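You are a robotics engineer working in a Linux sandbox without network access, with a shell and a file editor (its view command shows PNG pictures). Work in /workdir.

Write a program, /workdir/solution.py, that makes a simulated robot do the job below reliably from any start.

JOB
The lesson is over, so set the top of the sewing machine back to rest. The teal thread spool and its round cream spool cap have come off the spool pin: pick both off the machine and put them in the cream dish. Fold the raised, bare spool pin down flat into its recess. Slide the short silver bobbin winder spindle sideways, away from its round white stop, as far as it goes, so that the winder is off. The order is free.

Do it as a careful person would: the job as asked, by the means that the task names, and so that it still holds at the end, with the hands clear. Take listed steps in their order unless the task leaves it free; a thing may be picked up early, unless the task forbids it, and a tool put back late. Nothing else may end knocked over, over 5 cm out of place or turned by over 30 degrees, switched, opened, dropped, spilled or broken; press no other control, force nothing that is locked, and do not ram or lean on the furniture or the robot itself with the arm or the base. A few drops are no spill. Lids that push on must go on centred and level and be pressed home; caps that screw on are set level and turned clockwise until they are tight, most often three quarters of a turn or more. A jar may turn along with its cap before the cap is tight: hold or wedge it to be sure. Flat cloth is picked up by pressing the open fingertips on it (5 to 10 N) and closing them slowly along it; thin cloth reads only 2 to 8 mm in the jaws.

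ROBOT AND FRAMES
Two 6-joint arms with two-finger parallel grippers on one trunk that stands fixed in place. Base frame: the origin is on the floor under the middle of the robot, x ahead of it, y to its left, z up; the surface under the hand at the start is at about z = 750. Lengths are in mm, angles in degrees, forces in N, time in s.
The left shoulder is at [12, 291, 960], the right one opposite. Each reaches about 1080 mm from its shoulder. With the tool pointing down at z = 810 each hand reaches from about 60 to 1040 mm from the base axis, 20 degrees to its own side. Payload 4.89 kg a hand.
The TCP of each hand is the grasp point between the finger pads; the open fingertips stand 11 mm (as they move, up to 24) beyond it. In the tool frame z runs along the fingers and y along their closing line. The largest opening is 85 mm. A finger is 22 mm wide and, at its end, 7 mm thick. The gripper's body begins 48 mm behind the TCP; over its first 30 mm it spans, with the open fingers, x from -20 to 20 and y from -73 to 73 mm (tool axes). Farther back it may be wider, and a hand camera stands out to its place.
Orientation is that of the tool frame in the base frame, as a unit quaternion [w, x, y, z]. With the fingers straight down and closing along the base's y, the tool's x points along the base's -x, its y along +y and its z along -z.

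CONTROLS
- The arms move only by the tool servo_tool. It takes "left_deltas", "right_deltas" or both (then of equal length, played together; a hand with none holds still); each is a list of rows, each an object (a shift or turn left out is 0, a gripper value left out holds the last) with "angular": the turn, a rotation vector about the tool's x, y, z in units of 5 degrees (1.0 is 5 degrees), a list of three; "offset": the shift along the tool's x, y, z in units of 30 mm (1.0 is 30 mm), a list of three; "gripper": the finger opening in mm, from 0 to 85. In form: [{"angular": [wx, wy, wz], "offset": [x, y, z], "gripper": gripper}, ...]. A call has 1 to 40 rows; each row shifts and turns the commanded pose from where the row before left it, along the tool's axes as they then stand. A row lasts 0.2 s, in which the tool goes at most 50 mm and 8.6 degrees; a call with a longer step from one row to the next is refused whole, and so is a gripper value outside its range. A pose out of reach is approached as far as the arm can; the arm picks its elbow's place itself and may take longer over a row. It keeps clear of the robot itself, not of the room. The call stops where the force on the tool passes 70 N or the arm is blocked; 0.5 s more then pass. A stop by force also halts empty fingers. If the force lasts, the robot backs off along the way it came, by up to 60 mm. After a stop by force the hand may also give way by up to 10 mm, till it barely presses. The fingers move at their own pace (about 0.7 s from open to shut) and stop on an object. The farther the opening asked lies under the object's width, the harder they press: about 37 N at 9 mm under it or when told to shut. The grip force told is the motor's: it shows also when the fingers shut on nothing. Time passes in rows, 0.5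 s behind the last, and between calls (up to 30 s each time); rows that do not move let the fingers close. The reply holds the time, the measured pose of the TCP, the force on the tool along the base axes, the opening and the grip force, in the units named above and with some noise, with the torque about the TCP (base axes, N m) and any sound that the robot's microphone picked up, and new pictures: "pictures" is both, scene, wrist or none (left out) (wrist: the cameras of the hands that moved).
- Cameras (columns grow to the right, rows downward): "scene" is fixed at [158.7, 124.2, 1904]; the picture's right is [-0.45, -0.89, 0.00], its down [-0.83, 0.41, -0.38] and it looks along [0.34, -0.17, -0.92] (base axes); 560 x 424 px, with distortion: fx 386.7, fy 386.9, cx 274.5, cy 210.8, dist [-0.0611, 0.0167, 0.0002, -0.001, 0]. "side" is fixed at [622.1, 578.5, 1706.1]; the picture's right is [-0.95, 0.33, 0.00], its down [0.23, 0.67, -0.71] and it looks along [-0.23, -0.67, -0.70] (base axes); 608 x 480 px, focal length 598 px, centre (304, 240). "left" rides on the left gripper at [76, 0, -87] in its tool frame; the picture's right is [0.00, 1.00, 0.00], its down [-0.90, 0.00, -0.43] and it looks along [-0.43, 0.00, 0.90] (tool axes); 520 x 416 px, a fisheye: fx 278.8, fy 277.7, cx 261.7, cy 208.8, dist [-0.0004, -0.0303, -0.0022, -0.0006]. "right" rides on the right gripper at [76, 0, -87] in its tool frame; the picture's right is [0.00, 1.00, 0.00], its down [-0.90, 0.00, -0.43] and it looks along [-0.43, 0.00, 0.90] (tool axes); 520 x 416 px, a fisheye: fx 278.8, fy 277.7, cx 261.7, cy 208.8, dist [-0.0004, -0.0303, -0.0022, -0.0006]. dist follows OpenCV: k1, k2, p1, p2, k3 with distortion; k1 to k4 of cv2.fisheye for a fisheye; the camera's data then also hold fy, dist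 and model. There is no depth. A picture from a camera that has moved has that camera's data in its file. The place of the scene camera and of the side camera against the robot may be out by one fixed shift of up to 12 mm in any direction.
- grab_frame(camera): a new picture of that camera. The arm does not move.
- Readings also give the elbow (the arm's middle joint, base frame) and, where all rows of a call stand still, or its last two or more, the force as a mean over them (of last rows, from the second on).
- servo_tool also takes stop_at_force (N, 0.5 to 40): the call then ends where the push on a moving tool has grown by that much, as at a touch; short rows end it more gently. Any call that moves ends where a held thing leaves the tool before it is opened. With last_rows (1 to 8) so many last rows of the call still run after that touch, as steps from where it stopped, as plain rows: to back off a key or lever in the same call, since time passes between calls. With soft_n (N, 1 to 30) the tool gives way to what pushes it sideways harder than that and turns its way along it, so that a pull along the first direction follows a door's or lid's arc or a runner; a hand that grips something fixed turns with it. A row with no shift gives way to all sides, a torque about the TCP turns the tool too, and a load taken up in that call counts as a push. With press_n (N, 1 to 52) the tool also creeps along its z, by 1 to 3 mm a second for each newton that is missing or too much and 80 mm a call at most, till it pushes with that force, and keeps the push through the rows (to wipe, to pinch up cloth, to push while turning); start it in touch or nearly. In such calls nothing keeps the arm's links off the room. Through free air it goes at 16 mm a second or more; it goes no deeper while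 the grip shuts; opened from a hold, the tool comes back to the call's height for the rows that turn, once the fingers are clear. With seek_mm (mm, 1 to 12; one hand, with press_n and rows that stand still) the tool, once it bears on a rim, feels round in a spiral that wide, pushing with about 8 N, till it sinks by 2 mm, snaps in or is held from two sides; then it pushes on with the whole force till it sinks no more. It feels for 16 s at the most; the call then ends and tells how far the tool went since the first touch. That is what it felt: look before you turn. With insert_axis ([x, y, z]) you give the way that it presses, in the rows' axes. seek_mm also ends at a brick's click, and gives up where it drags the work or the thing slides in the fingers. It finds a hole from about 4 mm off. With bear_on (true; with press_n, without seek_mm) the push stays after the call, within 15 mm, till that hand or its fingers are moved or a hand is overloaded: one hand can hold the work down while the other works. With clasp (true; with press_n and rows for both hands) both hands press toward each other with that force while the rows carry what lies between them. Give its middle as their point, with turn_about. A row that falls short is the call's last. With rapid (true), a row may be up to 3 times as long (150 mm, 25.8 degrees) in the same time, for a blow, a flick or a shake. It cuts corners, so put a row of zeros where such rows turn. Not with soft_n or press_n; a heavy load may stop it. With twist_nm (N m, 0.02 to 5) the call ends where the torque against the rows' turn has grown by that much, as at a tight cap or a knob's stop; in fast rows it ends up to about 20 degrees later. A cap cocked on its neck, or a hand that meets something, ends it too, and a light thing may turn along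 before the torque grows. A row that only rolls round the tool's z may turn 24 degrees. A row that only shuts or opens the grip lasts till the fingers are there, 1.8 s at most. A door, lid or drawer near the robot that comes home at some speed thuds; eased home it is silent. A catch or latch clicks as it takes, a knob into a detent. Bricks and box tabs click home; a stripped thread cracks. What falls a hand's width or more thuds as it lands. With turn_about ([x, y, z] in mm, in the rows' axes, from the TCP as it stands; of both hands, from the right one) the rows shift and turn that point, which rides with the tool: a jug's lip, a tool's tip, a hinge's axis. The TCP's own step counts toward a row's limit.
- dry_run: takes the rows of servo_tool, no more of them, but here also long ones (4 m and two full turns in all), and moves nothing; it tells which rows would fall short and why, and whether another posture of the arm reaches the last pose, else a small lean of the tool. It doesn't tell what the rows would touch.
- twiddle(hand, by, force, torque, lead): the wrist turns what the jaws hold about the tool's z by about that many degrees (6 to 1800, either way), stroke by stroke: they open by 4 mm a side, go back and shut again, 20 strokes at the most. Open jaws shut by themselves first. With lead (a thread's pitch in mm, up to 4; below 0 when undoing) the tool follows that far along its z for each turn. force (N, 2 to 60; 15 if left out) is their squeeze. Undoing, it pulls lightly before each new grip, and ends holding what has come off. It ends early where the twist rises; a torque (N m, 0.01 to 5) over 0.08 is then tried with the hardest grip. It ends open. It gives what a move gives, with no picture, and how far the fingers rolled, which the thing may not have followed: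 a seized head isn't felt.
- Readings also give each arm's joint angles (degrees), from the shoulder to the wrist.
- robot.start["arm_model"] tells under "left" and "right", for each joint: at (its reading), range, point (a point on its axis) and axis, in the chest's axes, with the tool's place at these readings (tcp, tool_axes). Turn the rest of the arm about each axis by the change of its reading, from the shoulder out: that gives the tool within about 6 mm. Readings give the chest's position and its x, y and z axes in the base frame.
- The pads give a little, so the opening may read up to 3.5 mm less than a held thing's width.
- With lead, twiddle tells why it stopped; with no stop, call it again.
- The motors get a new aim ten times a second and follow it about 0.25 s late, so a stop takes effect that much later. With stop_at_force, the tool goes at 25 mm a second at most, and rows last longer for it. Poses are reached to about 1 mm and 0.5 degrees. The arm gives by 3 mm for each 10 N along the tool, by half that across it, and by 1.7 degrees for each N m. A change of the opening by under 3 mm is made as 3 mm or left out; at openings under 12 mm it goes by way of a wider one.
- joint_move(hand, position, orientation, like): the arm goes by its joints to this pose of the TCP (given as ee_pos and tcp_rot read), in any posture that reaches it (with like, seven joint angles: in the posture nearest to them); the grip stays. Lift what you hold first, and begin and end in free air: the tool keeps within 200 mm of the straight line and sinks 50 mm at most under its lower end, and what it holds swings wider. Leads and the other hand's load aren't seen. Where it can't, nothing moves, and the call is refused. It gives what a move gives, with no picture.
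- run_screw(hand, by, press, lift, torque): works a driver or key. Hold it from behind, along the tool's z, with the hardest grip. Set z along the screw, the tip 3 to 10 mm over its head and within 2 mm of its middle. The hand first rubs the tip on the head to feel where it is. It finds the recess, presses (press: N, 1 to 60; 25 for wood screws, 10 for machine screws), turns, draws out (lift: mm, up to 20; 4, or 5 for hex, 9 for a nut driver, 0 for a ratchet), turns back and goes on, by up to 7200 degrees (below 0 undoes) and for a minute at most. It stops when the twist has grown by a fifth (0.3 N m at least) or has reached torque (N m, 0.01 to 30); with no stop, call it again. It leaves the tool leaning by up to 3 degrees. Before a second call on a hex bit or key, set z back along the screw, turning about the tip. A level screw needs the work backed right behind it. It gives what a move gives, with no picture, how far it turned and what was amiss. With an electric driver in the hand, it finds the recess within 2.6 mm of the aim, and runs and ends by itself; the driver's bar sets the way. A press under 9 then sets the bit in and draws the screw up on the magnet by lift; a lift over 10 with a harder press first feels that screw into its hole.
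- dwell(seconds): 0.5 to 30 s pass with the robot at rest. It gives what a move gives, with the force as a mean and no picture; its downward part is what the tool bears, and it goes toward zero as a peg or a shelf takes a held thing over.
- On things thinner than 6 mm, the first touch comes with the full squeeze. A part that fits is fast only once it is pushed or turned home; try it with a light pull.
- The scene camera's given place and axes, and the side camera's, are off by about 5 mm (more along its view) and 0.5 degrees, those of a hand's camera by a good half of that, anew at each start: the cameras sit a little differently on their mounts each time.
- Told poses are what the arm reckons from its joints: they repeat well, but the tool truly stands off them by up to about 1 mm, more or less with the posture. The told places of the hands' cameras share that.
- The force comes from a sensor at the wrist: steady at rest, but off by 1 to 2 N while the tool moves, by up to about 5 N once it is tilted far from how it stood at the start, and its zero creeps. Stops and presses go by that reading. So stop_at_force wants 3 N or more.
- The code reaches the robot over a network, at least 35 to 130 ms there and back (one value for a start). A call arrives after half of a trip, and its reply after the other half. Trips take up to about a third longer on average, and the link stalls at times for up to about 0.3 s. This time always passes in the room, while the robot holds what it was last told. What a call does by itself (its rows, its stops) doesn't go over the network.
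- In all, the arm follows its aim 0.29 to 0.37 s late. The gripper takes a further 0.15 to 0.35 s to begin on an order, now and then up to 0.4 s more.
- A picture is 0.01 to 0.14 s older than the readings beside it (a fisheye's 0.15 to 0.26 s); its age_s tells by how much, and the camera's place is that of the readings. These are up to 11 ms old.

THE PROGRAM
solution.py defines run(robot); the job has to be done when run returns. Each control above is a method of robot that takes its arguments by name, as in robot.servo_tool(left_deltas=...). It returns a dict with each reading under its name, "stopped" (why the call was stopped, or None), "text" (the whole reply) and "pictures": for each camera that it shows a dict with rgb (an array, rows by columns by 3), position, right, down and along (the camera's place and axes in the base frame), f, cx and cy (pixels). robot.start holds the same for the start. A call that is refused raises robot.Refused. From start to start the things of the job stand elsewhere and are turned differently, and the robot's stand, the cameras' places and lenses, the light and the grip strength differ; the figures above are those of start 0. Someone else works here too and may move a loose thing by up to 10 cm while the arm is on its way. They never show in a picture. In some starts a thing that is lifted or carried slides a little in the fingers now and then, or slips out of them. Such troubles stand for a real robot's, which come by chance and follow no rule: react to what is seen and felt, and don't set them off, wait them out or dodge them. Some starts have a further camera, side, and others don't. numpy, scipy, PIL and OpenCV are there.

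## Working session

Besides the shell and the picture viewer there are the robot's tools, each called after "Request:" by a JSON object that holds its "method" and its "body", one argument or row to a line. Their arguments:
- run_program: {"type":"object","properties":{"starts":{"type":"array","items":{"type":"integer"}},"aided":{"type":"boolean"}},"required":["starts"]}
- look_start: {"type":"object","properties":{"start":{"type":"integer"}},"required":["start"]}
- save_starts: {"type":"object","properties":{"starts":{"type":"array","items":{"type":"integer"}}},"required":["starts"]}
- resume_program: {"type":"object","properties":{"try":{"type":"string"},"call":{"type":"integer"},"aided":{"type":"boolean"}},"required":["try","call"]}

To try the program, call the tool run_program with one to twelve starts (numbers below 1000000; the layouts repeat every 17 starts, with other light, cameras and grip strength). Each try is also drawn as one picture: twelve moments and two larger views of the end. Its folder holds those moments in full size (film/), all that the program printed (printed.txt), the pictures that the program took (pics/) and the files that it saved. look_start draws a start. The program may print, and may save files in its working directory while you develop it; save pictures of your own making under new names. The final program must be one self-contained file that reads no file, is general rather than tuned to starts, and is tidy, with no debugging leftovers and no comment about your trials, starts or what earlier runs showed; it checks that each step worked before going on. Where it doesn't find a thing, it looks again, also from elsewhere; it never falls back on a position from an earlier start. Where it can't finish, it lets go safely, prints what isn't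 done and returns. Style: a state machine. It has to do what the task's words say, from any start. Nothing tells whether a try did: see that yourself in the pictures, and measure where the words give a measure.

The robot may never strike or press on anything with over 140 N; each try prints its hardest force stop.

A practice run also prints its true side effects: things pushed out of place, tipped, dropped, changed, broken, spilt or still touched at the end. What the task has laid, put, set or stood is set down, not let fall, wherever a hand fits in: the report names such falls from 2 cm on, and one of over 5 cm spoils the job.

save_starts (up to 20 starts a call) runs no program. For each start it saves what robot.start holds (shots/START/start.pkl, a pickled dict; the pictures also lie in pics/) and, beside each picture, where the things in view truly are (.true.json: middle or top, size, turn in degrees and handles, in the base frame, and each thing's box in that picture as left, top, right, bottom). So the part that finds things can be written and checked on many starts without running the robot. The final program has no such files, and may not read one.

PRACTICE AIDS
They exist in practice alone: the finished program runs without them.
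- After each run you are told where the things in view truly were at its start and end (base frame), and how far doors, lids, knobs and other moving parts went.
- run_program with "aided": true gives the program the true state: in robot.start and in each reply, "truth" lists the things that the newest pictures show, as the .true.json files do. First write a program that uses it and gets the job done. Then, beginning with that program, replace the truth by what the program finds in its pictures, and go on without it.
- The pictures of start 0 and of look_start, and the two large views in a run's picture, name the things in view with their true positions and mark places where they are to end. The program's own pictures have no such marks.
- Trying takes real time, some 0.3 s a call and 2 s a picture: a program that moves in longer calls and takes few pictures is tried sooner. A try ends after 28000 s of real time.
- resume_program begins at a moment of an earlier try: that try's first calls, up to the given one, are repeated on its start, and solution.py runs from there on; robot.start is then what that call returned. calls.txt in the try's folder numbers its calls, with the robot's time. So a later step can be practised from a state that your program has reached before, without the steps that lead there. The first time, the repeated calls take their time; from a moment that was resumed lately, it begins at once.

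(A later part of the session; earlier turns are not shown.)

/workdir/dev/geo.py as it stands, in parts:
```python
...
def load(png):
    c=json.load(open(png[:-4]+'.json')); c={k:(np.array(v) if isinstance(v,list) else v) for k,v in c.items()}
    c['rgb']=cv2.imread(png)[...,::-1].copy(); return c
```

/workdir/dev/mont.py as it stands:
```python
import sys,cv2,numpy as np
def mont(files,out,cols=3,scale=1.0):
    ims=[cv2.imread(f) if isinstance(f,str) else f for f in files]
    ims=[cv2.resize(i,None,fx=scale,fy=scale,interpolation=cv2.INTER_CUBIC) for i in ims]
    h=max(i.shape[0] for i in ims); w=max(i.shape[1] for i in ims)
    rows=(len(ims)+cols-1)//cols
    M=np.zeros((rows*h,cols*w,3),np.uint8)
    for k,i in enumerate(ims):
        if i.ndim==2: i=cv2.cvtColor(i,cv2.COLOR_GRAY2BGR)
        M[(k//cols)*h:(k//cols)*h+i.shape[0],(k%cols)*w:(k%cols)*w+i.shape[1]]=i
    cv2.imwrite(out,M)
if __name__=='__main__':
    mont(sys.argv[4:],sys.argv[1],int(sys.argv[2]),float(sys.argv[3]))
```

```bash
cd /workdir; for s in 4 5 6 7 8 9; do echo == $s; grep -E "^(down|grip|lift|set|flat)|# (lifted|set|placed|dish low)" runs/013_start$s/msg.txt | cut -c1-150; done | head -120
```

```text
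== 4
down [ 673.9   39.3 1032.5] [-0.3  0.2 -0.3] 57.3 0.0 
grip [ 673.8   38.7 1032.1] [ 0.2  0.3 -0.8] 48.4 22.6 
lift [ 643.2   39.  1107.4] [ 0.3  0.2 -0.4] 48.4 22.8 
  # lifted spool [ 681.   90. 1025.] 180 [ 650.   39. 1105.] [475. 216. 767.] [678.0, -12.0, 1042.0] 80.0 7.0 48.4
  # dish low [ 681.   90. 1025.] 180 [465. 218. 828.] [475. 216. 767.] [678.0, -12.0, 1042.0] 80.0 7.0 48.4
set [459.7 215.8 773.7] [-0.4  0.   0.2] 48.4 22.9 stopped in row 10 (left hand): the force on the tool changed by as muc
  # set [ 681.   90. 1025.] 180 [465. 216. 770.] [475. 216. 767.] [678.0, -12.0, 1042.0] 80.0 7.0 48.4
  # placed [ 681.   90. 1025.] 180 [463. 216. 770.] [475. 216. 767.] [678.0, -12.0, 1042.0] 80.0 7.0 55.6
down [ 678.2   66.2 1022.5] [-0.2 -0.2 -0.2] 54.7 0.0 
grip [ 678.8   66.2 1021.3] [ 0.1 -0.2 -0.5] 42.8 20.0 
lift [ 656.2   66.5 1110.4] [ 0.3  0.3 -0.8] 42.8 20.0 
  # lifted cap [ 655.   67. 1114.] 179 [463. 216. 770.] [475. 216. 767.] [678.0, -12.0, 1042.0] 80.0 7.0 42.8
  # dish low [496. 217. 827.] 175 [463. 216. 770.] [475. 216. 767.] [678.0, -12.0, 1042.0] 80.0 7.0 42.4
set [498.1 215.8 760.3] [0.3 0.1 0.3] 42.4 18.0 stopped in row 12 (left hand): the force on the tool changed by as muc
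  # set [496. 216. 765.] 175 [459. 216. 770.] [475. 216. 767.] [678.0, -12.0, 1042.0] 80.0 7.0 42.4
  # placed [497. 217. 764.] 180 [459. 216. 770.] [476. 217. 767.] [678.0, -12.0, 1042.0] 80.0 7.0 50.4
flat [ 678.9   62.2 1042.9] [-0.6  0.2 11.2] 0.0 29.0 
grip [ 642.9  -69.4 1051.5] [-3.  -1.1 -0.1] 6.0 37.4 
== 5
down [ 623.5  -10.7 1033.6] [ 0.3 -1.1 -0.1] 57.2 0.2 
grip [ 623.8  -10.7 1032.9] [ 0.2 -1.1  0.1] 48.1 29.3 
lift [ 592.2  -11.2 1107.5] [ 0.5 -1.7 -1.3] 48.1 25.2 
  # lifted spool [ 630.   36. 1025.] 180 [ 590.  -12. 1105.] [444. 140. 767.] [628.0, -62.0, 1042.0] 80.0 7.0 48.1
  # dish low [ 630.   36. 1025.] 180 [425. 139. 829.] [444. 140. 767.] [628.0, -62.0, 1042.0] 80.0 7.0 48.1
set [429.7 139.8 773.3] [ 0.4 -0.1  0.4] 48.1 25.7 stopped in row 10 (left hand): the force on the tool changed by as muc
  # set [ 630.   36. 1025.] 180 [427. 139. 771.] [444. 140. 767.] [628.0, -62.0, 1042.0] 80.0 7.0 48.1
  # placed [ 630.   36. 1025.] 180 [435. 140. 770.] [444. 140. 767.] [628.0, -62.0, 1042.0] 80.0 7.0 55.6
down [ 628.    15.4 1023.5] [-0.2 -1.3  0.3] 55.3 0.1 
grip [ 628.5   14.6 1021.9] [ 0.6 -0.9 -0.5] 42.8 25.0 
lift [ 606.    15.2 1110.5] [ 0.6 -1.2 -0.5] 42.8 25.2 
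  # lifted cap [ 604.   14. 1114.] 180 [435. 140. 770.] [444. 140. 767.] [628.0, -62.0, 1042.0] 80.0 7.0 42.8
  # dish low [468. 139. 825.] 179 [435. 140. 770.] [444. 140. 767.] [628.0, -62.0, 1042.0] 80.0 7.0 42.5
set [469.6 140.2 763.6] [-0.4 -1.1 -0.9] 42.5 23.3 stopped in row 10 (left hand): the force on the tool changed by as muc
  # set [468. 140. 767.] 179 [427. 140. 769.] [444. 140. 767.] [628.0, -62.0, 1042.0] 80.0 7.0 42.5
  # placed [468. 140. 764.] 180 [428. 140. 769.] [444. 140. 767.] [628.0, -62.0, 1042.0] 80.0 7.0 50.4
flat [ 628.9   12.7 1043.1] [ 0.4  1.4 11.8] 0.0 33.0 
grip [ 594.1 -119.  1051.2] [-0.3  0.  -0.1] 5.9 41.2 
== 6
down [ 673.6  -10.4 1032.7] [-1.9  0.6  1.6] 57.2 0.0 
grip [ 673.3  -10.4 1032.2] [-1.5  0.7  1.1] 48.0 22.9 
lift [ 643.3   -9.5 1107.7] [-1.4  0.6  0.3] 48.0 22.0 
  # lifted spool [ 681.   40. 1025.] 180 [ 643.  -10. 1106.] [459.  43. 767.] [678.0, -62.0, 1042.0] 80.0 7.0 48.0
  # dish low [ 681.   40. 1025.] 180 [442.  42. 831.] [459.  43. 767.] [678.0, -62.0, 1042.0] 80.0 7.0 48.0
set [444.2  43.5 771. ] [ 0.2 -0.2  0. ] 48.0 22.8 stopped in row 11 (left hand): the force on the tool changed by as muc
  # set [ 681.   40. 1025.] 180 [443.  43. 770.] [459.  43. 767.] [678.0, -62.0, 1042.0] 80.0 7.0 48.0
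  # placed [ 681.   40. 1025.] 180 [443.  43. 770.] [459.  43. 767.] [678.0, -62.0, 1042.0] 80.0 7.0 55.5
down [ 676.3   16.9 1022.3] [-1.5  0.7  1.6] 55.2 0.0 
grip [ 676.9   17.2 1021.4] [-1.1  0.5  1.2] 43.2 22.1 
lift [ 654.7   17.1 1110.8] [-1.5  0.8  0.1] 43.2 21.9 
  # lifted cap [ 655.   17. 1114.] 180 [443.  43. 770.] [459.  43. 767.] [678.0, -62.0, 1042.0] 80.0 7.0 43.2
  # dish low [480.  43. 826.] 179 [443.  43. 770.] [459.  43. 767.] [678.0, -62.0, 1042.0] 80.0 7.0 43.2
set [478.   43.  760.7] [-1.1  0.4  1.4] 43.2 22.3 stopped in row 12 (left hand): the force on the tool changed by as muc
  # set [479.  43. 764.] 180 [443.  43. 770.] [459.  43. 767.] [678.0, -62.0, 1042.0] 80.0 7.0 43.2
  # placed [478.  43. 764.] 180 [443.  43. 770.] [459.  43. 767.] [678.0, -62.0, 1042.0] 80.0 7.0 50.0
flat [ 677.8   12.1 1042.7] [-0.1 -0.6  9.5] 0.0 27.5 
grip [ 643.6 -119.5 1050.8] [-2.   0.   0.7] 6.0 36.3 
== 7
down [ 673.7   40.5 1032.6] [-0.8 -0.9  1.1] 57.3 0.0 
grip [ 674.3   40.4 1032. ] [-0.5 -0.5  0.8] 48.3 25.7 
lift [ 643.4   40.4 1107. ] [-0.3 -0.8  0.1] 48.3 26.1 
  # lifted spool [ 680.   90. 1025.] 180 [ 642.   40. 1105.] [470.  94. 767.] [678.0, -12.0, 1042.0] 80.0 7.0 48.3
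  # dish low [ 680.   90. 1025.] 180 [454.  94. 828.] [470.  94. 767.] [678.0, -12.0, 1042.0] 80.0 7.0 48.1
set [455.6  94.2 774. ] [ 0.1 -0.6  0.4] 48.1 26.0 stopped in row 11 (left hand): the force on the tool changed by as muc
  # set [ 680.   90. 1025.] 180 [454.  94. 770.] [470.  94. 767.] [678.0, -12.0, 1042.0] 80.0 7.0 48.1
  # placed [ 680.   90. 1025.] 180 [454.  94. 770.] [470.  94. 767.] [678.0, -12.0, 1042.0] 80.0 7.0 55.7
down [ 677.6   65.4 1022.1] [-0.4 -1.   1. ] 55.2 0.0 
grip [ 678.4   65.3 1021.4] [-0.3 -0.7  0.6] 42.8 25.4 
lift [ 656.    65.6 1110.3] [-0.3 -1.  -0.1] 42.8 25.2 
  # lifted cap [ 656.   66. 1113.] 179 [454.  94. 770.] [470.  94. 767.] [678.0, -12.0, 1042.0] 80.0 7.0 42.8
  # dish low [489.  94. 825.] 179 [454.  94. 770.] [470.  94. 767.] [678.0, -12.0, 1042.0] 80.0 7.0 42.3
set [489.   93.9 760.2] [-0.1 -0.9  0.7] 42.3 23.5 stopped in row 12 (left hand): the force on the tool changed by as muc
  # set [488.  94. 764.] 179 [454.  94. 770.] [470.  94. 767.] [678.0, -12.0, 1042.0] 80.0 7.0 42.3
  # placed [488.  94. 764.] 180 [454.  94. 770.] [470.  94. 767.] [678.0, -12.0, 1042.0] 80.0 7.0 50.4
flat [ 678.1   64.2 1043.2] [-1.2  2.7 13.4] 0.0 34.1 
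grip [ 644.   -68.9 1051.7] [-0.4 -0.3 -0.5] 6.0 42.5 
== 8
down [ 723.6   90.4 1033.4] [-1.9 -0.5 -0.6] 56.7 0.1 
grip [ 723.9   90.2 1032.8] [-1.5 -0.9 -1.1] 48.1 26.7 
lift [ 693.5   89.8 1107.5] [-1.2 -0.9 -1.4] 48.1 26.7 
  # lifted spool [ 731.  140. 1025.] 180 [ 693.   90. 1105.] [499. -86. 767.] [728.0, 38.0, 1042.0] 80.0 7.0 48.1
  # dish low [ 731.  140. 1025.] 180 [483. -85. 830.] [499. -86. 767.] [728.0, 38.0, 1042.0] 80.0 7.0 48.1
set [483.9 -85.9 771.2] [0.3 0.  1.1] 48.1 26.8 stopped in row 11 (left hand): the force on the tool changed by as muc
  # set [ 731.  140. 1025.] 180 [483. -86. 770.] [499. -86. 767.] [728.0, 38.0, 1042.0] 80.0 7.0 48.1
  # placed [ 731.  140. 1025.] 180 [482. -86. 770.] [499. -86. 767.] [728.0, 38.0, 1042.0] 80.0 7.0 55.6
down [ 727.7  116.  1022. ] [-1.4 -0.8 -0.2] 55.1 0.1 
grip [ 728.5  116.  1021.4] [-1.4 -0.4 -0.7] 43.2 23.1 
lift [ 705.9  116.1 1109.7] [-0.9 -0.7 -1.1] 43.2 22.7 
  # lifted cap [ 705.  116. 1113.] 180 [482. -86. 770.] [499. -86. 767.] [728.0, 38.0, 1042.0] 80.0 7.0 43.2
  # dish low [517. -85. 825.] 180 [482. -86. 770.] [499. -86. 767.] [728.0, 38.0, 1042.0] 80.0 7.0 43.2
set [517.  -86.6 759.9] [-0.7 -0.6  0.2] 43.2 22.2 stopped in row 12 (left hand): the force on the tool changed by as muc
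  # set [516. -86. 764.] 180 [482. -85. 769.] [499. -86. 767.] [728.0, 38.0, 1042.0] 80.0 7.0 43.2
  # placed [516. -86. 764.] 180 [482. -85. 769.] [499. -86. 767.] [728.0, 38.0, 1042.0] 80.0 7.0 50.0
flat [ 728.4  112.1 1043. ] [-0.9  1.4  9.4] 0.0 29.2 
grip [ 693.6  -19.3 1051.3] [-1.7 -0.7  0.2] 5.9 37.6 
== 9
down [ 673.9   38.9 1031.5] [1.  0.7 0.2] 57.2 0.1 
grip [ 673.8   38.7 1031.2] [1.2 0.8 0.2] 48.0 33.8 
lift [ 642.9   39.3 1106.3] [ 1.1  0.3 -0.1] 48.0 33.6 
  # lifted spool [ 680.   88. 1025.] 180 [ 642.   39. 1105.] [478.  83. 767.] [678.0, -12.0, 1042.0] 80.0 7.0 48.0
  # dish low [ 680.   88. 1025.] 180 [461.  83. 832.] [478.  83. 767.] [678.0, -12.0, 1042.0] 80.0 7.0 48.0
set [463.6  82.9 770. ] [0.3 0.  0.3] 48.0 34.0 stopped in row 12 (left hand): the force on the tool changed by as muc
  # set [ 680.   88. 1025.] 180 [462.  83. 770.] [478.  83. 767.] [678.0, -12.0, 1042.0] 80.0 7.0 48.0
  # placed [ 680.   88. 1025.] 180 [464.  83. 770.] [478.  83. 767.] [678.0, -12.0, 1042.0] 80.0 7.0 55.6
down [ 678.4   66.7 1022.9] [0.2 0.7 0.2] 55.2 0.0 
grip [ 678.7   67.3 1021.6] [0.3 0.1 0.4] 42.8 26.2 
lift [ 657.3   67.3 1110.4] [ 0.7  0.4 -0.1] 42.8 26.4 
  # lifted cap [ 656.   67. 1114.] 180 [464.  83. 770.] [478.  83. 767.] [678.0, -12.0, 1042.0] 80.0 7.0 42.8
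  # dish low [498.  82. 826.] 180 [464.  83. 770.] [478.  83. 767.] [678.0, -12.0, 1042.0] 80.0 7.0 42.8
set [498.8  82.8 760.3] [0.4 0.1 0.8] 42.8 26.1 stopped in row 11 (left hand): the force on the tool changed by as muc
  # set [498.  82. 764.] 180 [464.  83. 770.] [478.  83. 767.] [678.0, -12.0, 1042.0] 80.0 7.0 42.8
  # placed [498.  82. 764.] 180 [464.  83. 770.] [478.  83. 767.] [678.0, -12.0, 1042.0] 80.0 7.0 49.6
flat [ 677.9   64.4 1042.9] [-1.4 -0.1 14.8] 0.0 24.7 
grip [ 643.8  -69.  1051.4] [-1.4 -0.3  0.4] 6.0 33.7 
```

Request:
{"method": "run_program", "body": {
  "starts": [10,11,12,13,14,15,16,17],
  "aided": true
}}

```text
start 10: the program ran to its end; ended at 176 s after 130 calls; force stops 0; side effects: none; picture: runs/014_start10/film.png
truly, at the start (base frame, mm): spool cap middle [728.0, 79.0, 1025.0], turned 90.0 degrees; button dish middle [524.0, -20.0, 767.0], turned -11.0 degrees; thread spool middle [726.0, 21.0, 1030.0], turned 180.0 degrees; spool pin middle [728.0, -5.0, 1080.0], turned to 80.0 degrees (shut 0.0, open 80.0); bobbin winder middle [694.0, -69.0, 1045.0], slid to 7.0 (shut 0.0, open 7.0); stitch width dial middle [659.0, -43.0, 1020.0], turned to -0.0 degrees (shut 0.0, open 88.0); winder spindle middle [694.0, -69.0, 1054.0], turned to 0.0 degrees (shut 0.0, open 360.0); stitch length dial middle [631.0, -40.0, 984.0], turned to 100.0 degrees (shut 0.0, open 200.0); thread tension dial middle [658.0, 155.0, 1020.0], turned to 41.1 degrees (shut 0.0, open 110.0); needle position dial middle [658.0, 68.0, 1020.0], turned to 24.0 degrees (shut 0.0, open 48.0)
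truly, at the end (base frame, mm): spool cap middle [491.0, -20.0, 766.0], turned 92.0 degrees; button dish middle [515.0, -20.0, 767.0], turned -13.0 degrees; thread spool middle [530.0, -21.0, 770.0], turned -2.0 degrees; spool pin middle [728.0, 27.0, 1042.0], turned to -0.0 degrees (shut 0.0, open 80.0); bobbin winder middle [694.0, -62.0, 1045.0], slid to 0.0 (shut 0.0, open 7.0); winder spindle middle [694.0, -62.0, 1054.0], turned to 0.5 degrees (shut 0.0, open 360.0); stitch width dial middle [659.0, -43.0, 1020.0], turned to -0.0 degrees (shut 0.0, open 88.0); carrying handle middle [741.0, 57.0, 1040.0], turned to -0.0 degrees (shut 0.0, open 90.0); stitch length dial middle [631.0, -40.0, 984.0], turned to 100.0 degrees (shut 0.0, open 200.0); needle position dial middle [658.0, 68.0, 1020.0], turned to 24.0 degrees (shut 0.0, open 48.0); handwheel middle [704.0, -153.0, 987.0], turned to 0.0 degrees (shut 0.0, open 360.0); reverse lever middle [632.0, -23.0, 910.0], slid to -0.0 (shut 0.0, open 20.0); thread tension dial middle [658.0, 155.0, 1020.0], turned to 41.1 degrees (shut 0.0, open 110.0); stitch selector dial middle [631.0, -71.0, 904.0], turned to 60.0 degrees (shut 0.0, open 180.0); sewing machine middle [700.0, 50.0, 902.0], turned -90.0 degrees; thread take-up lever middle [641.0, 201.0, 1022.0], slid to 0.2 (shut 0.0, open 34.0)
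truly, parts that move: spool pin turns from 0 (shut) to 80 (open) degrees: 80 at the start, -0 to 80 on the way, -0 at the end; bobbin winder slides from 0 (shut) to 7 (open) mm: 7 at the start, -0 to 7 on the way, 0 at the end; stitch width dial turns from 0 (shut) to 88 (open) degrees: -0 at the start, -0 to -0 on the way, -0 at the end; winder spindle turns from 0 (shut) to 360 (open) degrees: 0 at the start, 0 to 0.6 on the way, 0.5 at the end; stitch length dial turns from 0 (shut) to 200 (open) degrees: 100 at the start, 100 to 100 on the way, 100 at the end; thread tension dial turns from 0 (shut) to 110 (open) degrees: 41.1 at the start, 41.1 to 41.1 on the way, 41.1 at the end; needle position dial turns from 0 (shut) to 48 (open) degrees: 24 at the start, 24 to 24 on the way, 24 at the end; carrying handle turns from 0 (shut) to 90 (open) degrees: -0 at the start, -0 to -0 on the way, -0 at the end

start 11: the program ran to its end; ended at 165 s after 130 calls; force stops 0; side effects: none; picture: runs/014_start11/film.png
truly, at the start (base frame, mm): spool cap middle [678.0, 79.0, 1025.0], turned 90.0 degrees; button dish middle [480.0, 191.0, 767.0], turned 93.0 degrees; thread spool middle [676.0, 21.0, 1030.0], turned 180.0 degrees; spool pin middle [678.0, -5.0, 1080.0], turned to 80.0 degrees (shut 0.0, open 80.0); stitch width dial middle [609.0, -42.0, 1020.0], turned to -0.0 degrees (shut 0.0, open 88.0); thread tension dial middle [608.0, 155.0, 1020.0], turned to 41.1 degrees (shut 0.0, open 110.0); stitch length dial middle [581.0, -40.0, 984.0], turned to 100.0 degrees (shut 0.0, open 200.0); needle position dial middle [608.0, 68.0, 1020.0], turned to 24.0 degrees (shut 0.0, open 48.0); handwheel middle [654.0, -153.0, 987.0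], turned to -0.0 degrees (shut 0.0, open 360.0)
truly, at the end (base frame, mm): spool cap middle [497.0, 189.0, 764.0], turned 78.0 degrees; button dish middle [480.0, 191.0, 767.0], turned 93.0 degrees; thread spool middle [463.0, 190.0, 770.0], turned -1.0 degrees; spool pin middle [678.0, 27.0, 1042.0], turned to -0.0 degrees (shut 0.0, open 80.0); bobbin winder middle [644.0, -62.0, 1045.0], slid to 0.0 (shut 0.0, open 7.0); winder spindle middle [644.0, -62.0, 1054.0], turned to 2.3 degrees (shut 0.0, open 360.0); stitch width dial middle [609.0, -43.0, 1020.0], turned to -0.0 degrees (shut 0.0, open 88.0); carrying handle middle [691.0, 58.0, 1040.0], turned to -0.0 degrees (shut 0.0, open 90.0); stitch length dial middle [581.0, -40.0, 984.0], turned to 100.0 degrees (shut 0.0, open 200.0); needle position dial middle [609.0, 68.0, 1020.0], turned to 24.0 degrees (shut 0.0, open 48.0); handwheel middle [655.0, -153.0, 987.0], turned to -0.0 degrees (shut 0.0, open 360.0); reverse lever middle [582.0, -23.0, 910.0], slid to -0.0 (shut 0.0, open 20.0); thread tension dial middle [608.0, 155.0, 1020.0], turned to 41.1 degrees (shut 0.0, open 110.0); stitch selector dial middle [581.0, -71.0, 904.0], turned to 60.0 degrees (shut 0.0, open 180.0); sewing machine middle [650.0, 50.0, 902.0], turned -90.0 degrees; thread take-up lever middle [591.0, 201.0, 1022.0], slid to 0.2 (shut 0.0, open 34.0)
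truly, parts that move: spool pin turns from 0 (shut) to 80 (open) degrees: 80 at the start, -0 to 80 on the way, -0 at the end; stitch width dial turns from 0 (shut) to 88 (open) degrees: -0 at the start, -0 to -0 on the way, -0 at the end; thread tension dial turns from 0 (shut) to 110 (open) degrees: 41.1 at the start, 41.1 to 41.1 on the way, 41.1 at the end; stitch length dial turns from 0 (shut) to 200 (open) degrees: 100 at the start, 100 to 100 on the way, 100 at the end; needle position dial turns from 0 (shut) to 48 (open) degrees: 24 at the start, 24 to 24 on the way, 24 at the end; handwheel turns from 0 (shut) to 360 (open) degrees: -0 at the start, -0 to -0 on the way, -0 at the end; carrying handle turns from 0 (shut) to 90 (open) degrees: -0 at the start, -0 to -0 on the way, -0 at the end; reverse lever slides from 0 (shut) to 20 (open) mm: -0 at the start, -0 to -0 on the way, -0 at the end

start 12: the program ran to its end; ended at 161 s after 130 calls; force stops 0; side effects: none; picture: runs/014_start12/film.png
truly, at the start (base frame, mm): spool cap middle [678.0, 29.0, 1025.0], turned 90.0 degrees; button dish middle [479.0, -56.0, 767.0], turned 101.0 degrees; thread spool middle [676.0, -29.0, 1031.0], turned 180.0 degrees; spool pin middle [678.0, -55.0, 1080.0], turned to 80.0 degrees (shut 0.0, open 80.0); bobbin winder middle [644.0, -119.0, 1045.0], slid to 7.0 (shut 0.0, open 7.0); thread tension dial middle [608.0, 105.0, 1020.0], turned to 41.1 degrees (shut 0.0, open 110.0); needle position dial middle [608.0, 18.0, 1020.0], turned to 24.0 degrees (shut 0.0, open 48.0); winder spindle middle [644.0, -119.0, 1054.0], turned to 0.0 degrees (shut 0.0, open 360.0); stitch width dial middle [609.0, -92.0, 1020.0], turned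 to -0.0 degrees (shut 0.0, open 88.0); stitch length dial middle [581.0, -90.0, 984.0], turned to 100.0 degrees (shut 0.0, open 200.0); carrying handle middle [691.0, 8.0, 1040.0], turned to -0.0 degrees (shut 0.0, open 90.0)
truly, at the end (base frame, mm): spool cap middle [498.0, -56.0, 764.0], turned 96.0 degrees; button dish middle [479.0, -56.0, 767.0], turned 101.0 degrees; thread spool middle [463.0, -56.0, 770.0], turned 0.0 degrees; spool pin middle [678.0, -23.0, 1042.0], turned to -0.0 degrees (shut 0.0, open 80.0); bobbin winder middle [644.0, -112.0, 1045.0], slid to 0.0 (shut 0.0, open 7.0); winder spindle middle [644.0, -112.0, 1054.0], turned to 0.1 degrees (shut 0.0, open 360.0); stitch width dial middle [609.0, -92.0, 1020.0], turned to -0.0 degrees (shut 0.0, open 88.0); carrying handle middle [691.0, 8.0, 1040.0], turned to -0.0 degrees (shut 0.0, open 90.0); stitch length dial middle [581.0, -90.0, 984.0], turned to 100.0 degrees (shut 0.0, open 200.0); needle position dial middle [608.0, 18.0, 1020.0], turned to 24.0 degrees (shut 0.0, open 48.0); handwheel middle [654.0, -203.0, 987.0], turned to -0.0 degrees (shut 0.0, open 360.0); reverse lever middle [582.0, -73.0, 910.0], slid to -0.0 (shut 0.0, open 20.0); thread tension dial middle [608.0, 105.0, 1020.0], turned to 41.1 degrees (shut 0.0, open 110.0); stitch selector dial middle [581.0, -121.0, 904.0], turned to 60.0 degrees (shut 0.0, open 180.0); sewing machine middle [650.0, 0.0, 902.0], turned -90.0 degrees; thread take-up lever middle [591.0, 151.0, 1022.0], slid to 0.2 (shut 0.0, open 34.0)
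truly, parts that move: spool pin turns from 0 (shut) to 80 (open) degrees: 80 at the start, -0 to 80 on the way, -0 at the end; bobbin winder slides from 0 (shut) to 7 (open) mm: 7 at the start, -0 to 7 on the way, 0 at the end; thread tension dial turns from 0 (shut) to 110 (open) degrees: 41.1 at the start, 41.1 to 41.1 on the way, 41.1 at the end; needle position dial turns from 0 (shut) to 48 (open) degrees: 24 at the start, 24 to 24 on the way, 24 at the end; winder spindle turns from 0 (shut) to 360 (open) degrees: 0 at the start, 0 to 0.2 on the way, 0.1 at the end; stitch width dial turns from 0 (shut) to 88 (open) degrees: -0 at the start, -0 to -0 on the way, -0 at the end; stitch length dial turns from 0 (shut) to 200 (open) degrees: 100 at the start, 100 to 100 on the way, 100 at the end; carrying handle turns from 0 (shut) to 90 (open) degrees: -0 at the start, -0 to -0 on the way, -0 at the end

start 13: the program ran to its end; ended at 158 s after 130 calls; force stops 0; side effects: none; picture: runs/014_start13/film.png
truly, at the start (base frame, mm): spool cap middle [628.0, 79.0, 1025.0], turned 90.0 degrees; button dish middle [404.0, -2.0, 767.0], turned -124.0 degrees; thread spool middle [626.0, 21.0, 1030.0], turned 180.0 degrees; spool pin middle [628.0, -5.0, 1080.0], turned to 80.0 degrees (shut 0.0, open 80.0); winder spindle middle [594.0, -69.0, 1054.0], turned to 0.0 degrees (shut 0.0, open 360.0); stitch width dial middle [559.0, -43.0, 1020.0], turned to -0.0 degrees (shut 0.0, open 88.0); stitch length dial middle [531.0, -40.0, 984.0], turned to 100.0 degrees (shut 0.0, open 200.0); needle position dial middle [558.0, 68.0, 1020.0], turned to 24.0 degrees (shut 0.0, open 48.0); handwheel middle [604.0, -153.0, 987.0], turned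 to -0.0 degrees (shut 0.0, open 360.0); thread tension dial middle [558.0, 155.0, 1020.0], turned to 41.1 degrees (shut 0.0, open 110.0); carrying handle middle [641.0, 57.0, 1040.0], turned to -0.0 degrees (shut 0.0, open 90.0); stitch selector dial middle [531.0, -71.0, 904.0], turned to 60.0 degrees (shut 0.0, open 180.0); reverse lever middle [532.0, -23.0, 910.0], slid to -0.0 (shut 0.0, open 20.0)
truly, at the end (base frame, mm): spool cap middle [426.0, -1.0, 764.0], turned 95.0 degrees; button dish middle [404.0, -2.0, 767.0], turned -124.0 degrees; thread spool middle [392.0, -1.0, 770.0], turned 0.0 degrees; spool pin middle [629.0, 27.0, 1042.0], turned to -0.0 degrees (shut 0.0, open 80.0); bobbin winder middle [594.0, -63.0, 1045.0], slid to 0.0 (shut 0.0, open 7.0); winder spindle middle [594.0, -63.0, 1054.0], turned to 3.2 degrees (shut 0.0, open 360.0); stitch width dial middle [559.0, -43.0, 1020.0], turned to -0.0 degrees (shut 0.0, open 88.0); carrying handle middle [641.0, 57.0, 1040.0], turned to -0.0 degrees (shut 0.0, open 90.0); stitch length dial middle [531.0, -41.0, 984.0], turned to 100.0 degrees (shut 0.0, open 200.0); needle position dial middle [559.0, 68.0, 1020.0], turned to 24.0 degrees (shut 0.0, open 48.0); handwheel middle [605.0, -153.0, 987.0], turned to -0.0 degrees (shut 0.0, open 360.0); reverse lever middle [533.0, -23.0, 910.0], slid to -0.0 (shut 0.0, open 20.0); thread tension dial middle [558.0, 155.0, 1020.0], turned to 41.1 degrees (shut 0.0, open 110.0); stitch selector dial middle [531.0, -71.0, 904.0], turned to 60.0 degrees (shut 0.0, open 180.0); sewing machine middle [601.0, 50.0, 902.0], turned -90.0 degrees; thread take-up lever middle [541.0, 201.0, 1022.0], slid to 0.2 (shut 0.0, open 34.0)
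truly, parts that move: spool pin turns from 0 (shut) to 80 (open) degrees: 80 at the start, -0 to 80 on the way, -0 at the end; winder spindle turns from 0 (shut) to 360 (open) degrees: 0 at the start, 0 to 3.2 on the way, 3.2 at the end; stitch width dial turns from 0 (shut) to 88 (open) degrees: -0 at the start, -0 to -0 on the way, -0 at the end; stitch length dial turns from 0 (shut) to 200 (open) degrees: 100 at the start, 100 to 100 on the way, 100 at the end; needle position dial turns from 0 (shut) to 48 (open) degrees: 24 at the start, 24 to 24 on the way, 24 at the end; handwheel turns from 0 (shut) to 360 (open) degrees: -0 at the start, -0 to -0 on the way, -0 at the end; thread tension dial turns from 0 (shut) to 110 (open) degrees: 41.1 at the start, 41.1 to 41.1 on the way, 41.1 at the end; carrying handle turns from 0 (shut) to 90 (open) degrees: -0 at the start, -0 to -0 on the way, -0 at the end

start 14: the program ran to its end; ended at 163 s after 130 calls; force stops 0; side effects: none; picture: runs/014_start14/film.png
truly, at the start (base frame, mm): spool cap middle [628.0, 29.0, 1025.0], turned 90.0 degrees; button dish middle [396.0, -7.0, 767.0], turned 109.0 degrees; thread spool middle [626.0, -29.0, 1030.0], turned 180.0 degrees; spool pin middle [628.0, -55.0, 1080.0], turned to 80.0 degrees (shut 0.0, open 80.0); thread tension dial middle [558.0, 105.0, 1020.0], turned to 41.1 degrees (shut 0.0, open 110.0); needle position dial middle [558.0, 18.0, 1020.0], turned to 24.0 degrees (shut 0.0, open 48.0); winder spindle middle [594.0, -119.0, 1054.0], turned to 0.0 degrees (shut 0.0, open 360.0); stitch width dial middle [559.0, -93.0, 1020.0], turned to -0.0 degrees (shut 0.0, open 88.0); stitch length dial middle [531.0,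 -90.0, 984.0], turned to 100.0 degrees (shut 0.0, open 200.0); carrying handle middle [641.0, 7.0, 1040.0], turned to -0.0 degrees (shut 0.0, open 90.0); handwheel middle [604.0, -203.0, 987.0], turned to -0.0 degrees (shut 0.0, open 360.0); stitch selector dial middle [531.0, -121.0, 904.0], turned to 60.0 degrees (shut 0.0, open 180.0); reverse lever middle [532.0, -73.0, 910.0], slid to -0.0 (shut 0.0, open 20.0)
truly, at the end (base frame, mm): spool cap middle [414.0, -7.0, 764.0], turned 102.0 degrees; button dish middle [395.0, -7.0, 767.0], turned 109.0 degrees; thread spool middle [379.0, -7.0, 770.0], turned 1.0 degrees; spool pin middle [628.0, -23.0, 1042.0], turned to -0.0 degrees (shut 0.0, open 80.0); bobbin winder middle [594.0, -112.0, 1045.0], slid to 0.0 (shut 0.0, open 7.0); winder spindle middle [594.0, -112.0, 1054.0], turned to 0.1 degrees (shut 0.0, open 360.0); stitch width dial middle [559.0, -93.0, 1020.0], turned to -0.0 degrees (shut 0.0, open 88.0); carrying handle middle [641.0, 7.0, 1040.0], turned to -0.0 degrees (shut 0.0, open 90.0); stitch length dial middle [531.0, -90.0, 984.0], turned to 100.0 degrees (shut 0.0, open 200.0); needle position dial middle [558.0, 18.0, 1020.0], turned to 24.0 degrees (shut 0.0, open 48.0); handwheel middle [604.0, -203.0, 987.0], turned to 0.0 degrees (shut 0.0, open 360.0); reverse lever middle [532.0, -73.0, 910.0], slid to -0.0 (shut 0.0, open 20.0); thread tension dial middle [558.0, 105.0, 1020.0], turned to 41.1 degrees (shut 0.0, open 110.0); stitch selector dial middle [531.0, -121.0, 904.0], turned to 60.0 degrees (shut 0.0, open 180.0); sewing machine middle [600.0, 0.0, 902.0], turned -90.0 degrees; thread take-up lever middle [541.0, 151.0, 1022.0], slid to 0.2 (shut 0.0, open 34.0)
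truly, parts that move: spool pin turns from 0 (shut) to 80 (open) degrees: 80 at the start, -0 to 80 on the way, -0 at the end; thread tension dial turns from 0 (shut) to 110 (open) degrees: 41.1 at the start, 41.1 to 41.1 on the way, 41.1 at the end; needle position dial turns from 0 (shut) to 48 (open) degrees: 24 at the start, 24 to 24 on the way, 24 at the end; winder spindle turns from 0 (shut) to 360 (open) degrees: 0 at the start, 0 to 0.3 on the way, 0.1 at the end; stitch width dial turns from 0 (shut) to 88 (open) degrees: -0 at the start, -0 to -0 on the way, -0 at the end; stitch length dial turns from 0 (shut) to 200 (open) degrees: 100 at the start, 100 to 100 on the way, 100 at the end; carrying handle turns from 0 (shut) to 90 (open) degrees: -0 at the start, -0 to -0 on the way, -0 at the end; handwheel turns from 0 (shut) to 360 (open) degrees: -0 at the start, -0 to -0 on the way, 0 at the end

start 15: the program ran to its end; ended at 162 s after 130 calls; force stops 0; side effects: none; picture: runs/014_start15/film.png
truly, at the start (base frame, mm): spool cap middle [628.0, 79.0, 1025.0], turned 90.0 degrees; button dish middle [405.0, 112.0, 767.0], turned -129.0 degrees; thread spool middle [626.0, 21.0, 1030.0], turned 180.0 degrees; spool pin middle [628.0, -5.0, 1080.0], turned to 80.0 degrees (shut 0.0, open 80.0); winder spindle middle [594.0, -69.0, 1054.0], turned to 0.0 degrees (shut 0.0, open 360.0); stitch width dial middle [559.0, -42.0, 1020.0], turned to -0.0 degrees (shut 0.0, open 88.0); thread tension dial middle [558.0, 155.0, 1020.0], turned to 41.1 degrees (shut 0.0, open 110.0); stitch length dial middle [531.0, -40.0, 984.0], turned to 100.0 degrees (shut 0.0, open 200.0); needle position dial middle [558.0,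 68.0, 1020.0], turned to 24.0 degrees (shut 0.0, open 48.0); handwheel middle [604.0, -153.0, 987.0], turned to -0.0 degrees (shut 0.0, open 360.0); carrying handle middle [641.0, 58.0, 1040.0], turned to -0.0 degrees (shut 0.0, open 90.0); stitch selector dial middle [531.0, -71.0, 904.0], turned to 60.0 degrees (shut 0.0, open 180.0); reverse lever middle [532.0, -23.0, 910.0], slid to -0.0 (shut 0.0, open 20.0)
truly, at the end (base frame, mm): spool cap middle [425.0, 112.0, 764.0], turned 95.0 degrees; button dish middle [405.0, 112.0, 767.0], turned -128.0 degrees; thread spool middle [389.0, 112.0, 770.0], turned 0.0 degrees; spool pin middle [628.0, 27.0, 1042.0], turned to -0.0 degrees (shut 0.0, open 80.0); bobbin winder middle [594.0, -62.0, 1045.0], slid to 0.0 (shut 0.0, open 7.0); winder spindle middle [594.0, -62.0, 1054.0], turned to 0.0 degrees (shut 0.0, open 360.0); stitch width dial middle [559.0, -42.0, 1020.0], turned to -0.0 degrees (shut 0.0, open 88.0); carrying handle middle [641.0, 58.0, 1040.0], turned to -0.0 degrees (shut 0.0, open 90.0); stitch length dial middle [531.0, -40.0, 984.0], turned to 100.0 degrees (shut 0.0, open 200.0); needle position dial middle [558.0, 68.0, 1020.0], turned to 24.0 degrees (shut 0.0, open 48.0); handwheel middle [604.0, -153.0, 987.0], turned to -0.0 degrees (shut 0.0, open 360.0); reverse lever middle [532.0, -23.0, 910.0], slid to -0.0 (shut 0.0, open 20.0); thread tension dial middle [558.0, 155.0, 1020.0], turned to 41.1 degrees (shut 0.0, open 110.0); stitch selector dial middle [531.0, -71.0, 904.0], turned to 60.0 degrees (shut 0.0, open 180.0); sewing machine middle [600.0, 50.0, 902.0], turned -90.0 degrees; thread take-up lever middle [541.0, 201.0, 1022.0], slid to 0.2 (shut 0.0, open 34.0)
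truly, parts that move: spool pin turns from 0 (shut) to 80 (open) degrees: 80 at the start, -0 to 80 on the way, -0 at the end; winder spindle turns from 0 (shut) to 360 (open) degrees: 0 at the start, 0 to 0.1 on the way, 0 at the end; stitch width dial turns from 0 (shut) to 88 (open) degrees: -0 at the start, -0 to -0 on the way, -0 at the end; thread tension dial turns from 0 (shut) to 110 (open) degrees: 41.1 at the start, 41.1 to 41.1 on the way, 41.1 at the end; stitch length dial turns from 0 (shut) to 200 (open) degrees: 100 at the start, 100 to 100 on the way, 100 at the end; needle position dial turns from 0 (shut) to 48 (open) degrees: 24 at the start, 24 to 24 on the way, 24 at the end; handwheel turns from 0 (shut) to 360 (open) degrees: -0 at the start, -0 to -0 on the way, -0 at the end; carrying handle turns from 0 (shut) to 90 (open) degrees: -0 at the start, -0 to -0 on the way, -0 at the end

start 16: the program ran to its end; ended at 155 s after 130 calls; force stops 0; side effects: none; picture: runs/014_start16/film.png
truly, at the start (base frame, mm): spool cap middle [678.0, 129.0, 1025.0], turned 90.0 degrees; button dish middle [451.0, -24.0, 767.0], turned 55.0 degrees; thread spool middle [676.0, 71.0, 1031.0], turned 180.0 degrees; spool pin middle [678.0, 45.0, 1080.0], turned to 80.0 degrees (shut 0.0, open 80.0); bobbin winder middle [644.0, -19.0, 1045.0], slid to 7.0 (shut 0.0, open 7.0); needle position dial middle [608.0, 118.0, 1020.0], turned to 24.0 degrees (shut 0.0, open 48.0); thread tension dial middle [608.0, 205.0, 1020.0], turned to 41.1 degrees (shut 0.0, open 110.0); winder spindle middle [644.0, -19.0, 1054.0], turned to 0.0 degrees (shut 0.0, open 360.0); stitch width dial middle [609.0, 8.0, 1020.0], turned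 to -0.0 degrees (shut 0.0, open 88.0); stitch length dial middle [581.0, 10.0, 984.0], turned to 100.0 degrees (shut 0.0, open 200.0); handwheel middle [654.0, -103.0, 987.0], turned to -0.0 degrees (shut 0.0, open 360.0); carrying handle middle [691.0, 108.0, 1040.0], turned to -0.0 degrees (shut 0.0, open 90.0)
truly, at the end (base frame, mm): spool cap middle [470.0, -23.0, 764.0], turned 102.0 degrees; button dish middle [451.0, -24.0, 767.0], turned 55.0 degrees; thread spool middle [434.0, -24.0, 770.0], turned 0.0 degrees; spool pin middle [678.0, 77.0, 1042.0], turned to -0.0 degrees (shut 0.0, open 80.0); bobbin winder middle [644.0, -12.0, 1045.0], slid to 0.0 (shut 0.0, open 7.0); winder spindle middle [644.0, -12.0, 1054.0], turned to -0.0 degrees (shut 0.0, open 360.0); stitch width dial middle [609.0, 8.0, 1020.0], turned to -0.0 degrees (shut 0.0, open 88.0); carrying handle middle [691.0, 108.0, 1040.0], turned to -0.0 degrees (shut 0.0, open 90.0); stitch length dial middle [581.0, 10.0, 984.0], turned to 100.0 degrees (shut 0.0, open 200.0); needle position dial middle [608.0, 118.0, 1020.0], turned to 24.0 degrees (shut 0.0, open 48.0); handwheel middle [654.0, -103.0, 987.0], turned to -0.0 degrees (shut 0.0, open 360.0); reverse lever middle [582.0, 27.0, 910.0], slid to -0.0 (shut 0.0, open 20.0); thread tension dial middle [608.0, 205.0, 1020.0], turned to 41.1 degrees (shut 0.0, open 110.0); stitch selector dial middle [581.0, -21.0, 904.0], turned to 60.0 degrees (shut 0.0, open 180.0); sewing machine middle [650.0, 100.0, 902.0], turned -90.0 degrees; thread take-up lever middle [591.0, 251.0, 1022.0], slid to 0.2 (shut 0.0, open 34.0)
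truly, parts that move: spool pin turns from 0 (shut) to 80 (open) degrees: 80 at the start, -0 to 80 on the way, -0 at the end; bobbin winder slides from 0 (shut) to 7 (open) mm: 7 at the start, -0 to 7 on the way, 0 at the end; needle position dial turns from 0 (shut) to 48 (open) degrees: 24 at the start, 24 to 24 on the way, 24 at the end; thread tension dial turns from 0 (shut) to 110 (open) degrees: 41.1 at the start, 41.1 to 41.1 on the way, 41.1 at the end; winder spindle turns from 0 (shut) to 360 (open) degrees: 0 at the start, 0 to 0.1 on the way, -0 at the end; stitch width dial turns from 0 (shut) to 88 (open) degrees: -0 at the start, -0 to -0 on the way, -0 at the end; stitch length dial turns from 0 (shut) to 200 (open) degrees: 100 at the start, 100 to 100 on the way, 100 at the end; handwheel turns from 0 (shut) to 360 (open) degrees: -0 at the start, -0 to -0 on the way, -0 at the end

start 17: the program ran to its end; ended at 155 s after 130 calls; force stops 0; side effects: none; picture: runs/014_start17/film.png
truly, at the start (base frame, mm): spool cap middle [628.0, 79.0, 1025.0], turned 90.0 degrees; button dish middle [394.0, 108.0, 767.0], turned 24.0 degrees; thread spool middle [626.0, 21.0, 1030.0], turned 180.0 degrees; spool pin middle [628.0, -5.0, 1080.0], turned to 80.0 degrees (shut 0.0, open 80.0); winder spindle middle [594.0, -69.0, 1054.0], turned to 0.0 degrees (shut 0.0, open 360.0); stitch width dial middle [559.0, -42.0, 1020.0], turned to -0.0 degrees (shut 0.0, open 88.0); thread tension dial middle [558.0, 155.0, 1020.0], turned to 41.1 degrees (shut 0.0, open 110.0); needle position dial middle [558.0, 68.0, 1020.0], turned to 24.0 degrees (shut 0.0, open 48.0); stitch length dial middle [531.0, -40.0, 984.0],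 turned to 100.0 degrees (shut 0.0, open 200.0); carrying handle middle [641.0, 58.0, 1040.0], turned to -0.0 degrees (shut 0.0, open 90.0); handwheel middle [604.0, -153.0, 987.0], turned to -0.0 degrees (shut 0.0, open 360.0); stitch selector dial middle [531.0, -71.0, 904.0], turned to 60.0 degrees (shut 0.0, open 180.0); reverse lever middle [532.0, -23.0, 910.0], slid to -0.0 (shut 0.0, open 20.0)
truly, at the end (base frame, mm): spool cap middle [413.0, 108.0, 764.0], turned 92.0 degrees; button dish middle [393.0, 108.0, 767.0], turned 24.0 degrees; thread spool middle [377.0, 108.0, 770.0], turned 0.0 degrees; spool pin middle [628.0, 27.0, 1042.0], turned to -0.0 degrees (shut 0.0, open 80.0); bobbin winder middle [594.0, -62.0, 1045.0], slid to 0.0 (shut 0.0, open 7.0); winder spindle middle [594.0, -62.0, 1054.0], turned to 0.5 degrees (shut 0.0, open 360.0); stitch width dial middle [559.0, -42.0, 1020.0], turned to -0.0 degrees (shut 0.0, open 88.0); carrying handle middle [641.0, 58.0, 1040.0], turned to -0.0 degrees (shut 0.0, open 90.0); stitch length dial middle [531.0, -40.0, 984.0], turned to 100.0 degrees (shut 0.0, open 200.0); needle position dial middle [558.0, 68.0, 1020.0], turned to 24.0 degrees (shut 0.0, open 48.0); handwheel middle [605.0, -153.0, 987.0], turned to -0.0 degrees (shut 0.0, open 360.0); reverse lever middle [532.0, -23.0, 910.0], slid to -0.0 (shut 0.0, open 20.0); thread tension dial middle [558.0, 155.0, 1020.0], turned to 41.1 degrees (shut 0.0, open 110.0); stitch selector dial middle [531.0, -71.0, 904.0], turned to 60.0 degrees (shut 0.0, open 180.0); sewing machine middle [600.0, 50.0, 902.0], turned -90.0 degrees; thread take-up lever middle [541.0, 201.0, 1022.0], slid to 0.2 (shut 0.0, open 34.0)
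truly, parts that move: spool pin turns from 0 (shut) to 80 (open) degrees: 80 at the start, -0 to 80 on the way, -0 at the end; winder spindle turns from 0 (shut) to 360 (open) degrees: 0 at the start, 0 to 0.6 on the way, 0.5 at the end; stitch width dial turns from 0 (shut) to 88 (open) degrees: -0 at the start, -0 to -0 on the way, -0 at the end; thread tension dial turns from 0 (shut) to 110 (open) degrees: 41.1 at the start, 41.1 to 41.1 on the way, 41.1 at the end; needle position dial turns from 0 (shut) to 48 (open) degrees: 24 at the start, 24 to 24 on the way, 24 at the end; stitch length dial turns from 0 (shut) to 200 (open) degrees: 100 at the start, 100 to 100 on the way, 100 at the end; carrying handle turns from 0 (shut) to 90 (open) degrees: -0 at the start, -0 to -0 on the way, -0 at the end; handwheel turns from 0 (shut) to 360 (open) degrees: -0 at the start, -0 to -0 on the way, -0 at the end
```

```bash
cd /workdir; grep -E "^(down|grip|lift|set|flat)|# (lifted|set|placed|dish)" runs/014_start10/msg.txt | cut -c1-150; python3 - <<'E'
import pickle,cv2,sys,glob
sys.path.insert(0,'dev')
from mont import mont
ims=[]
for d in sorted(glob.glob('runs/01[234]_*'),key=lambda s:int(s.split('start')[1])):
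    L=pickle.load(open(d+'/log.pkl','rb'))
    im=L[0][1]['rgb'][...,::-1].copy(); cv2.putText(im,d.split('start')[1],(5,20),0,0.7,(0,0,255),2); ims.append(im[:340])
mont(ims,'dev/v.png',4,0.9)
E
```

```text
down [ 724.    39.6 1035. ] [-0.6 -0.5  2.1] 57.3 0.0 
grip [ 724.7   39.8 1033.1] [-0.2 -0.2  0.5] 48.0 24.4 
lift [ 693.4   40.3 1108.1] [ 0.1 -0.3  0.4] 48.0 24.0 
  # lifted spool [ 731.   88. 1025.] 180 [ 691.   40. 1105.] [524. -20. 767.] [728.0, -12.0, 1042.0] 80.0 7.0 48.0
  # dish high [ 731.   88. 1025.] 180 [506. -20. 941.] [524. -20. 767.] [728.0, -12.0, 1042.0] 80.0 7.0 48.0
  # dish low [ 731.   88. 1025.] 180 [506. -19. 831.] [524. -20. 767.] [728.0, -12.0, 1042.0] 80.0 7.0 48.0
set [509.4 -20.5 771.8] [-0.7 -0.3 -0.2] 48.0 24.1 stopped in row 11 (left hand): the force on the tool changed by as muc
  # set [ 731.   88. 1025.] 180 [506. -20. 771.] [523. -20. 767.] [728.0, -12.0, 1042.0] 80.0 7.0 48.0
  # placed [ 731.   88. 1025.] 180 [529. -20. 770.] [523. -20. 767.] [728.0, -12.0, 1042.0] 80.0 7.0 55.5
down [ 727.2   66.4 1023.6] [-0.3 -0.4  0.4] 55.2 0.1 
grip [ 728.    66.2 1022.6] [-0.2 -0.5  0.8] 42.9 24.3 
lift [ 705.5   66.  1111.4] [-0.1 -0.3  0.3] 42.9 23.8 
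  # lifted cap [ 704.   66. 1113.] 180 [529. -20. 770.] [523. -20. 767.] [728.0, -12.0, 1042.0] 80.0 7.0 42.9
  # dish high [493. -20. 935.] 180 [529. -20. 770.] [523. -20. 767.] [728.0, -12.0, 1042.0] 80.0 7.0 42.9
  # dish low [493. -19. 824.] 180 [529. -20. 770.] [523. -20. 767.] [728.0, -12.0, 1042.0] 80.0 7.0 42.9
set [494.7 -20.4 768.3] [0.6 0.1 1.3] 42.9 24.4 stopped in row 9 (left hand): the force on the tool changed by as much
  # set [493. -20. 771.] 180 [533. -21. 770.] [520. -21. 767.] [728.0, -12.0, 1042.0] 80.0 7.0 42.9
  # placed [491. -20. 766.] 168 [530. -21. 770.] [515. -20. 767.] [728.0, -12.0, 1042.0] 80.0 7.0 50.1
flat [ 728.7   64.  1043. ] [-2.   2.  13.4] 0.0 31.3 
grip [ 693.5  -69.1 1051.5] [-1.7  0.1  0.4] 6.0 39.3 
```

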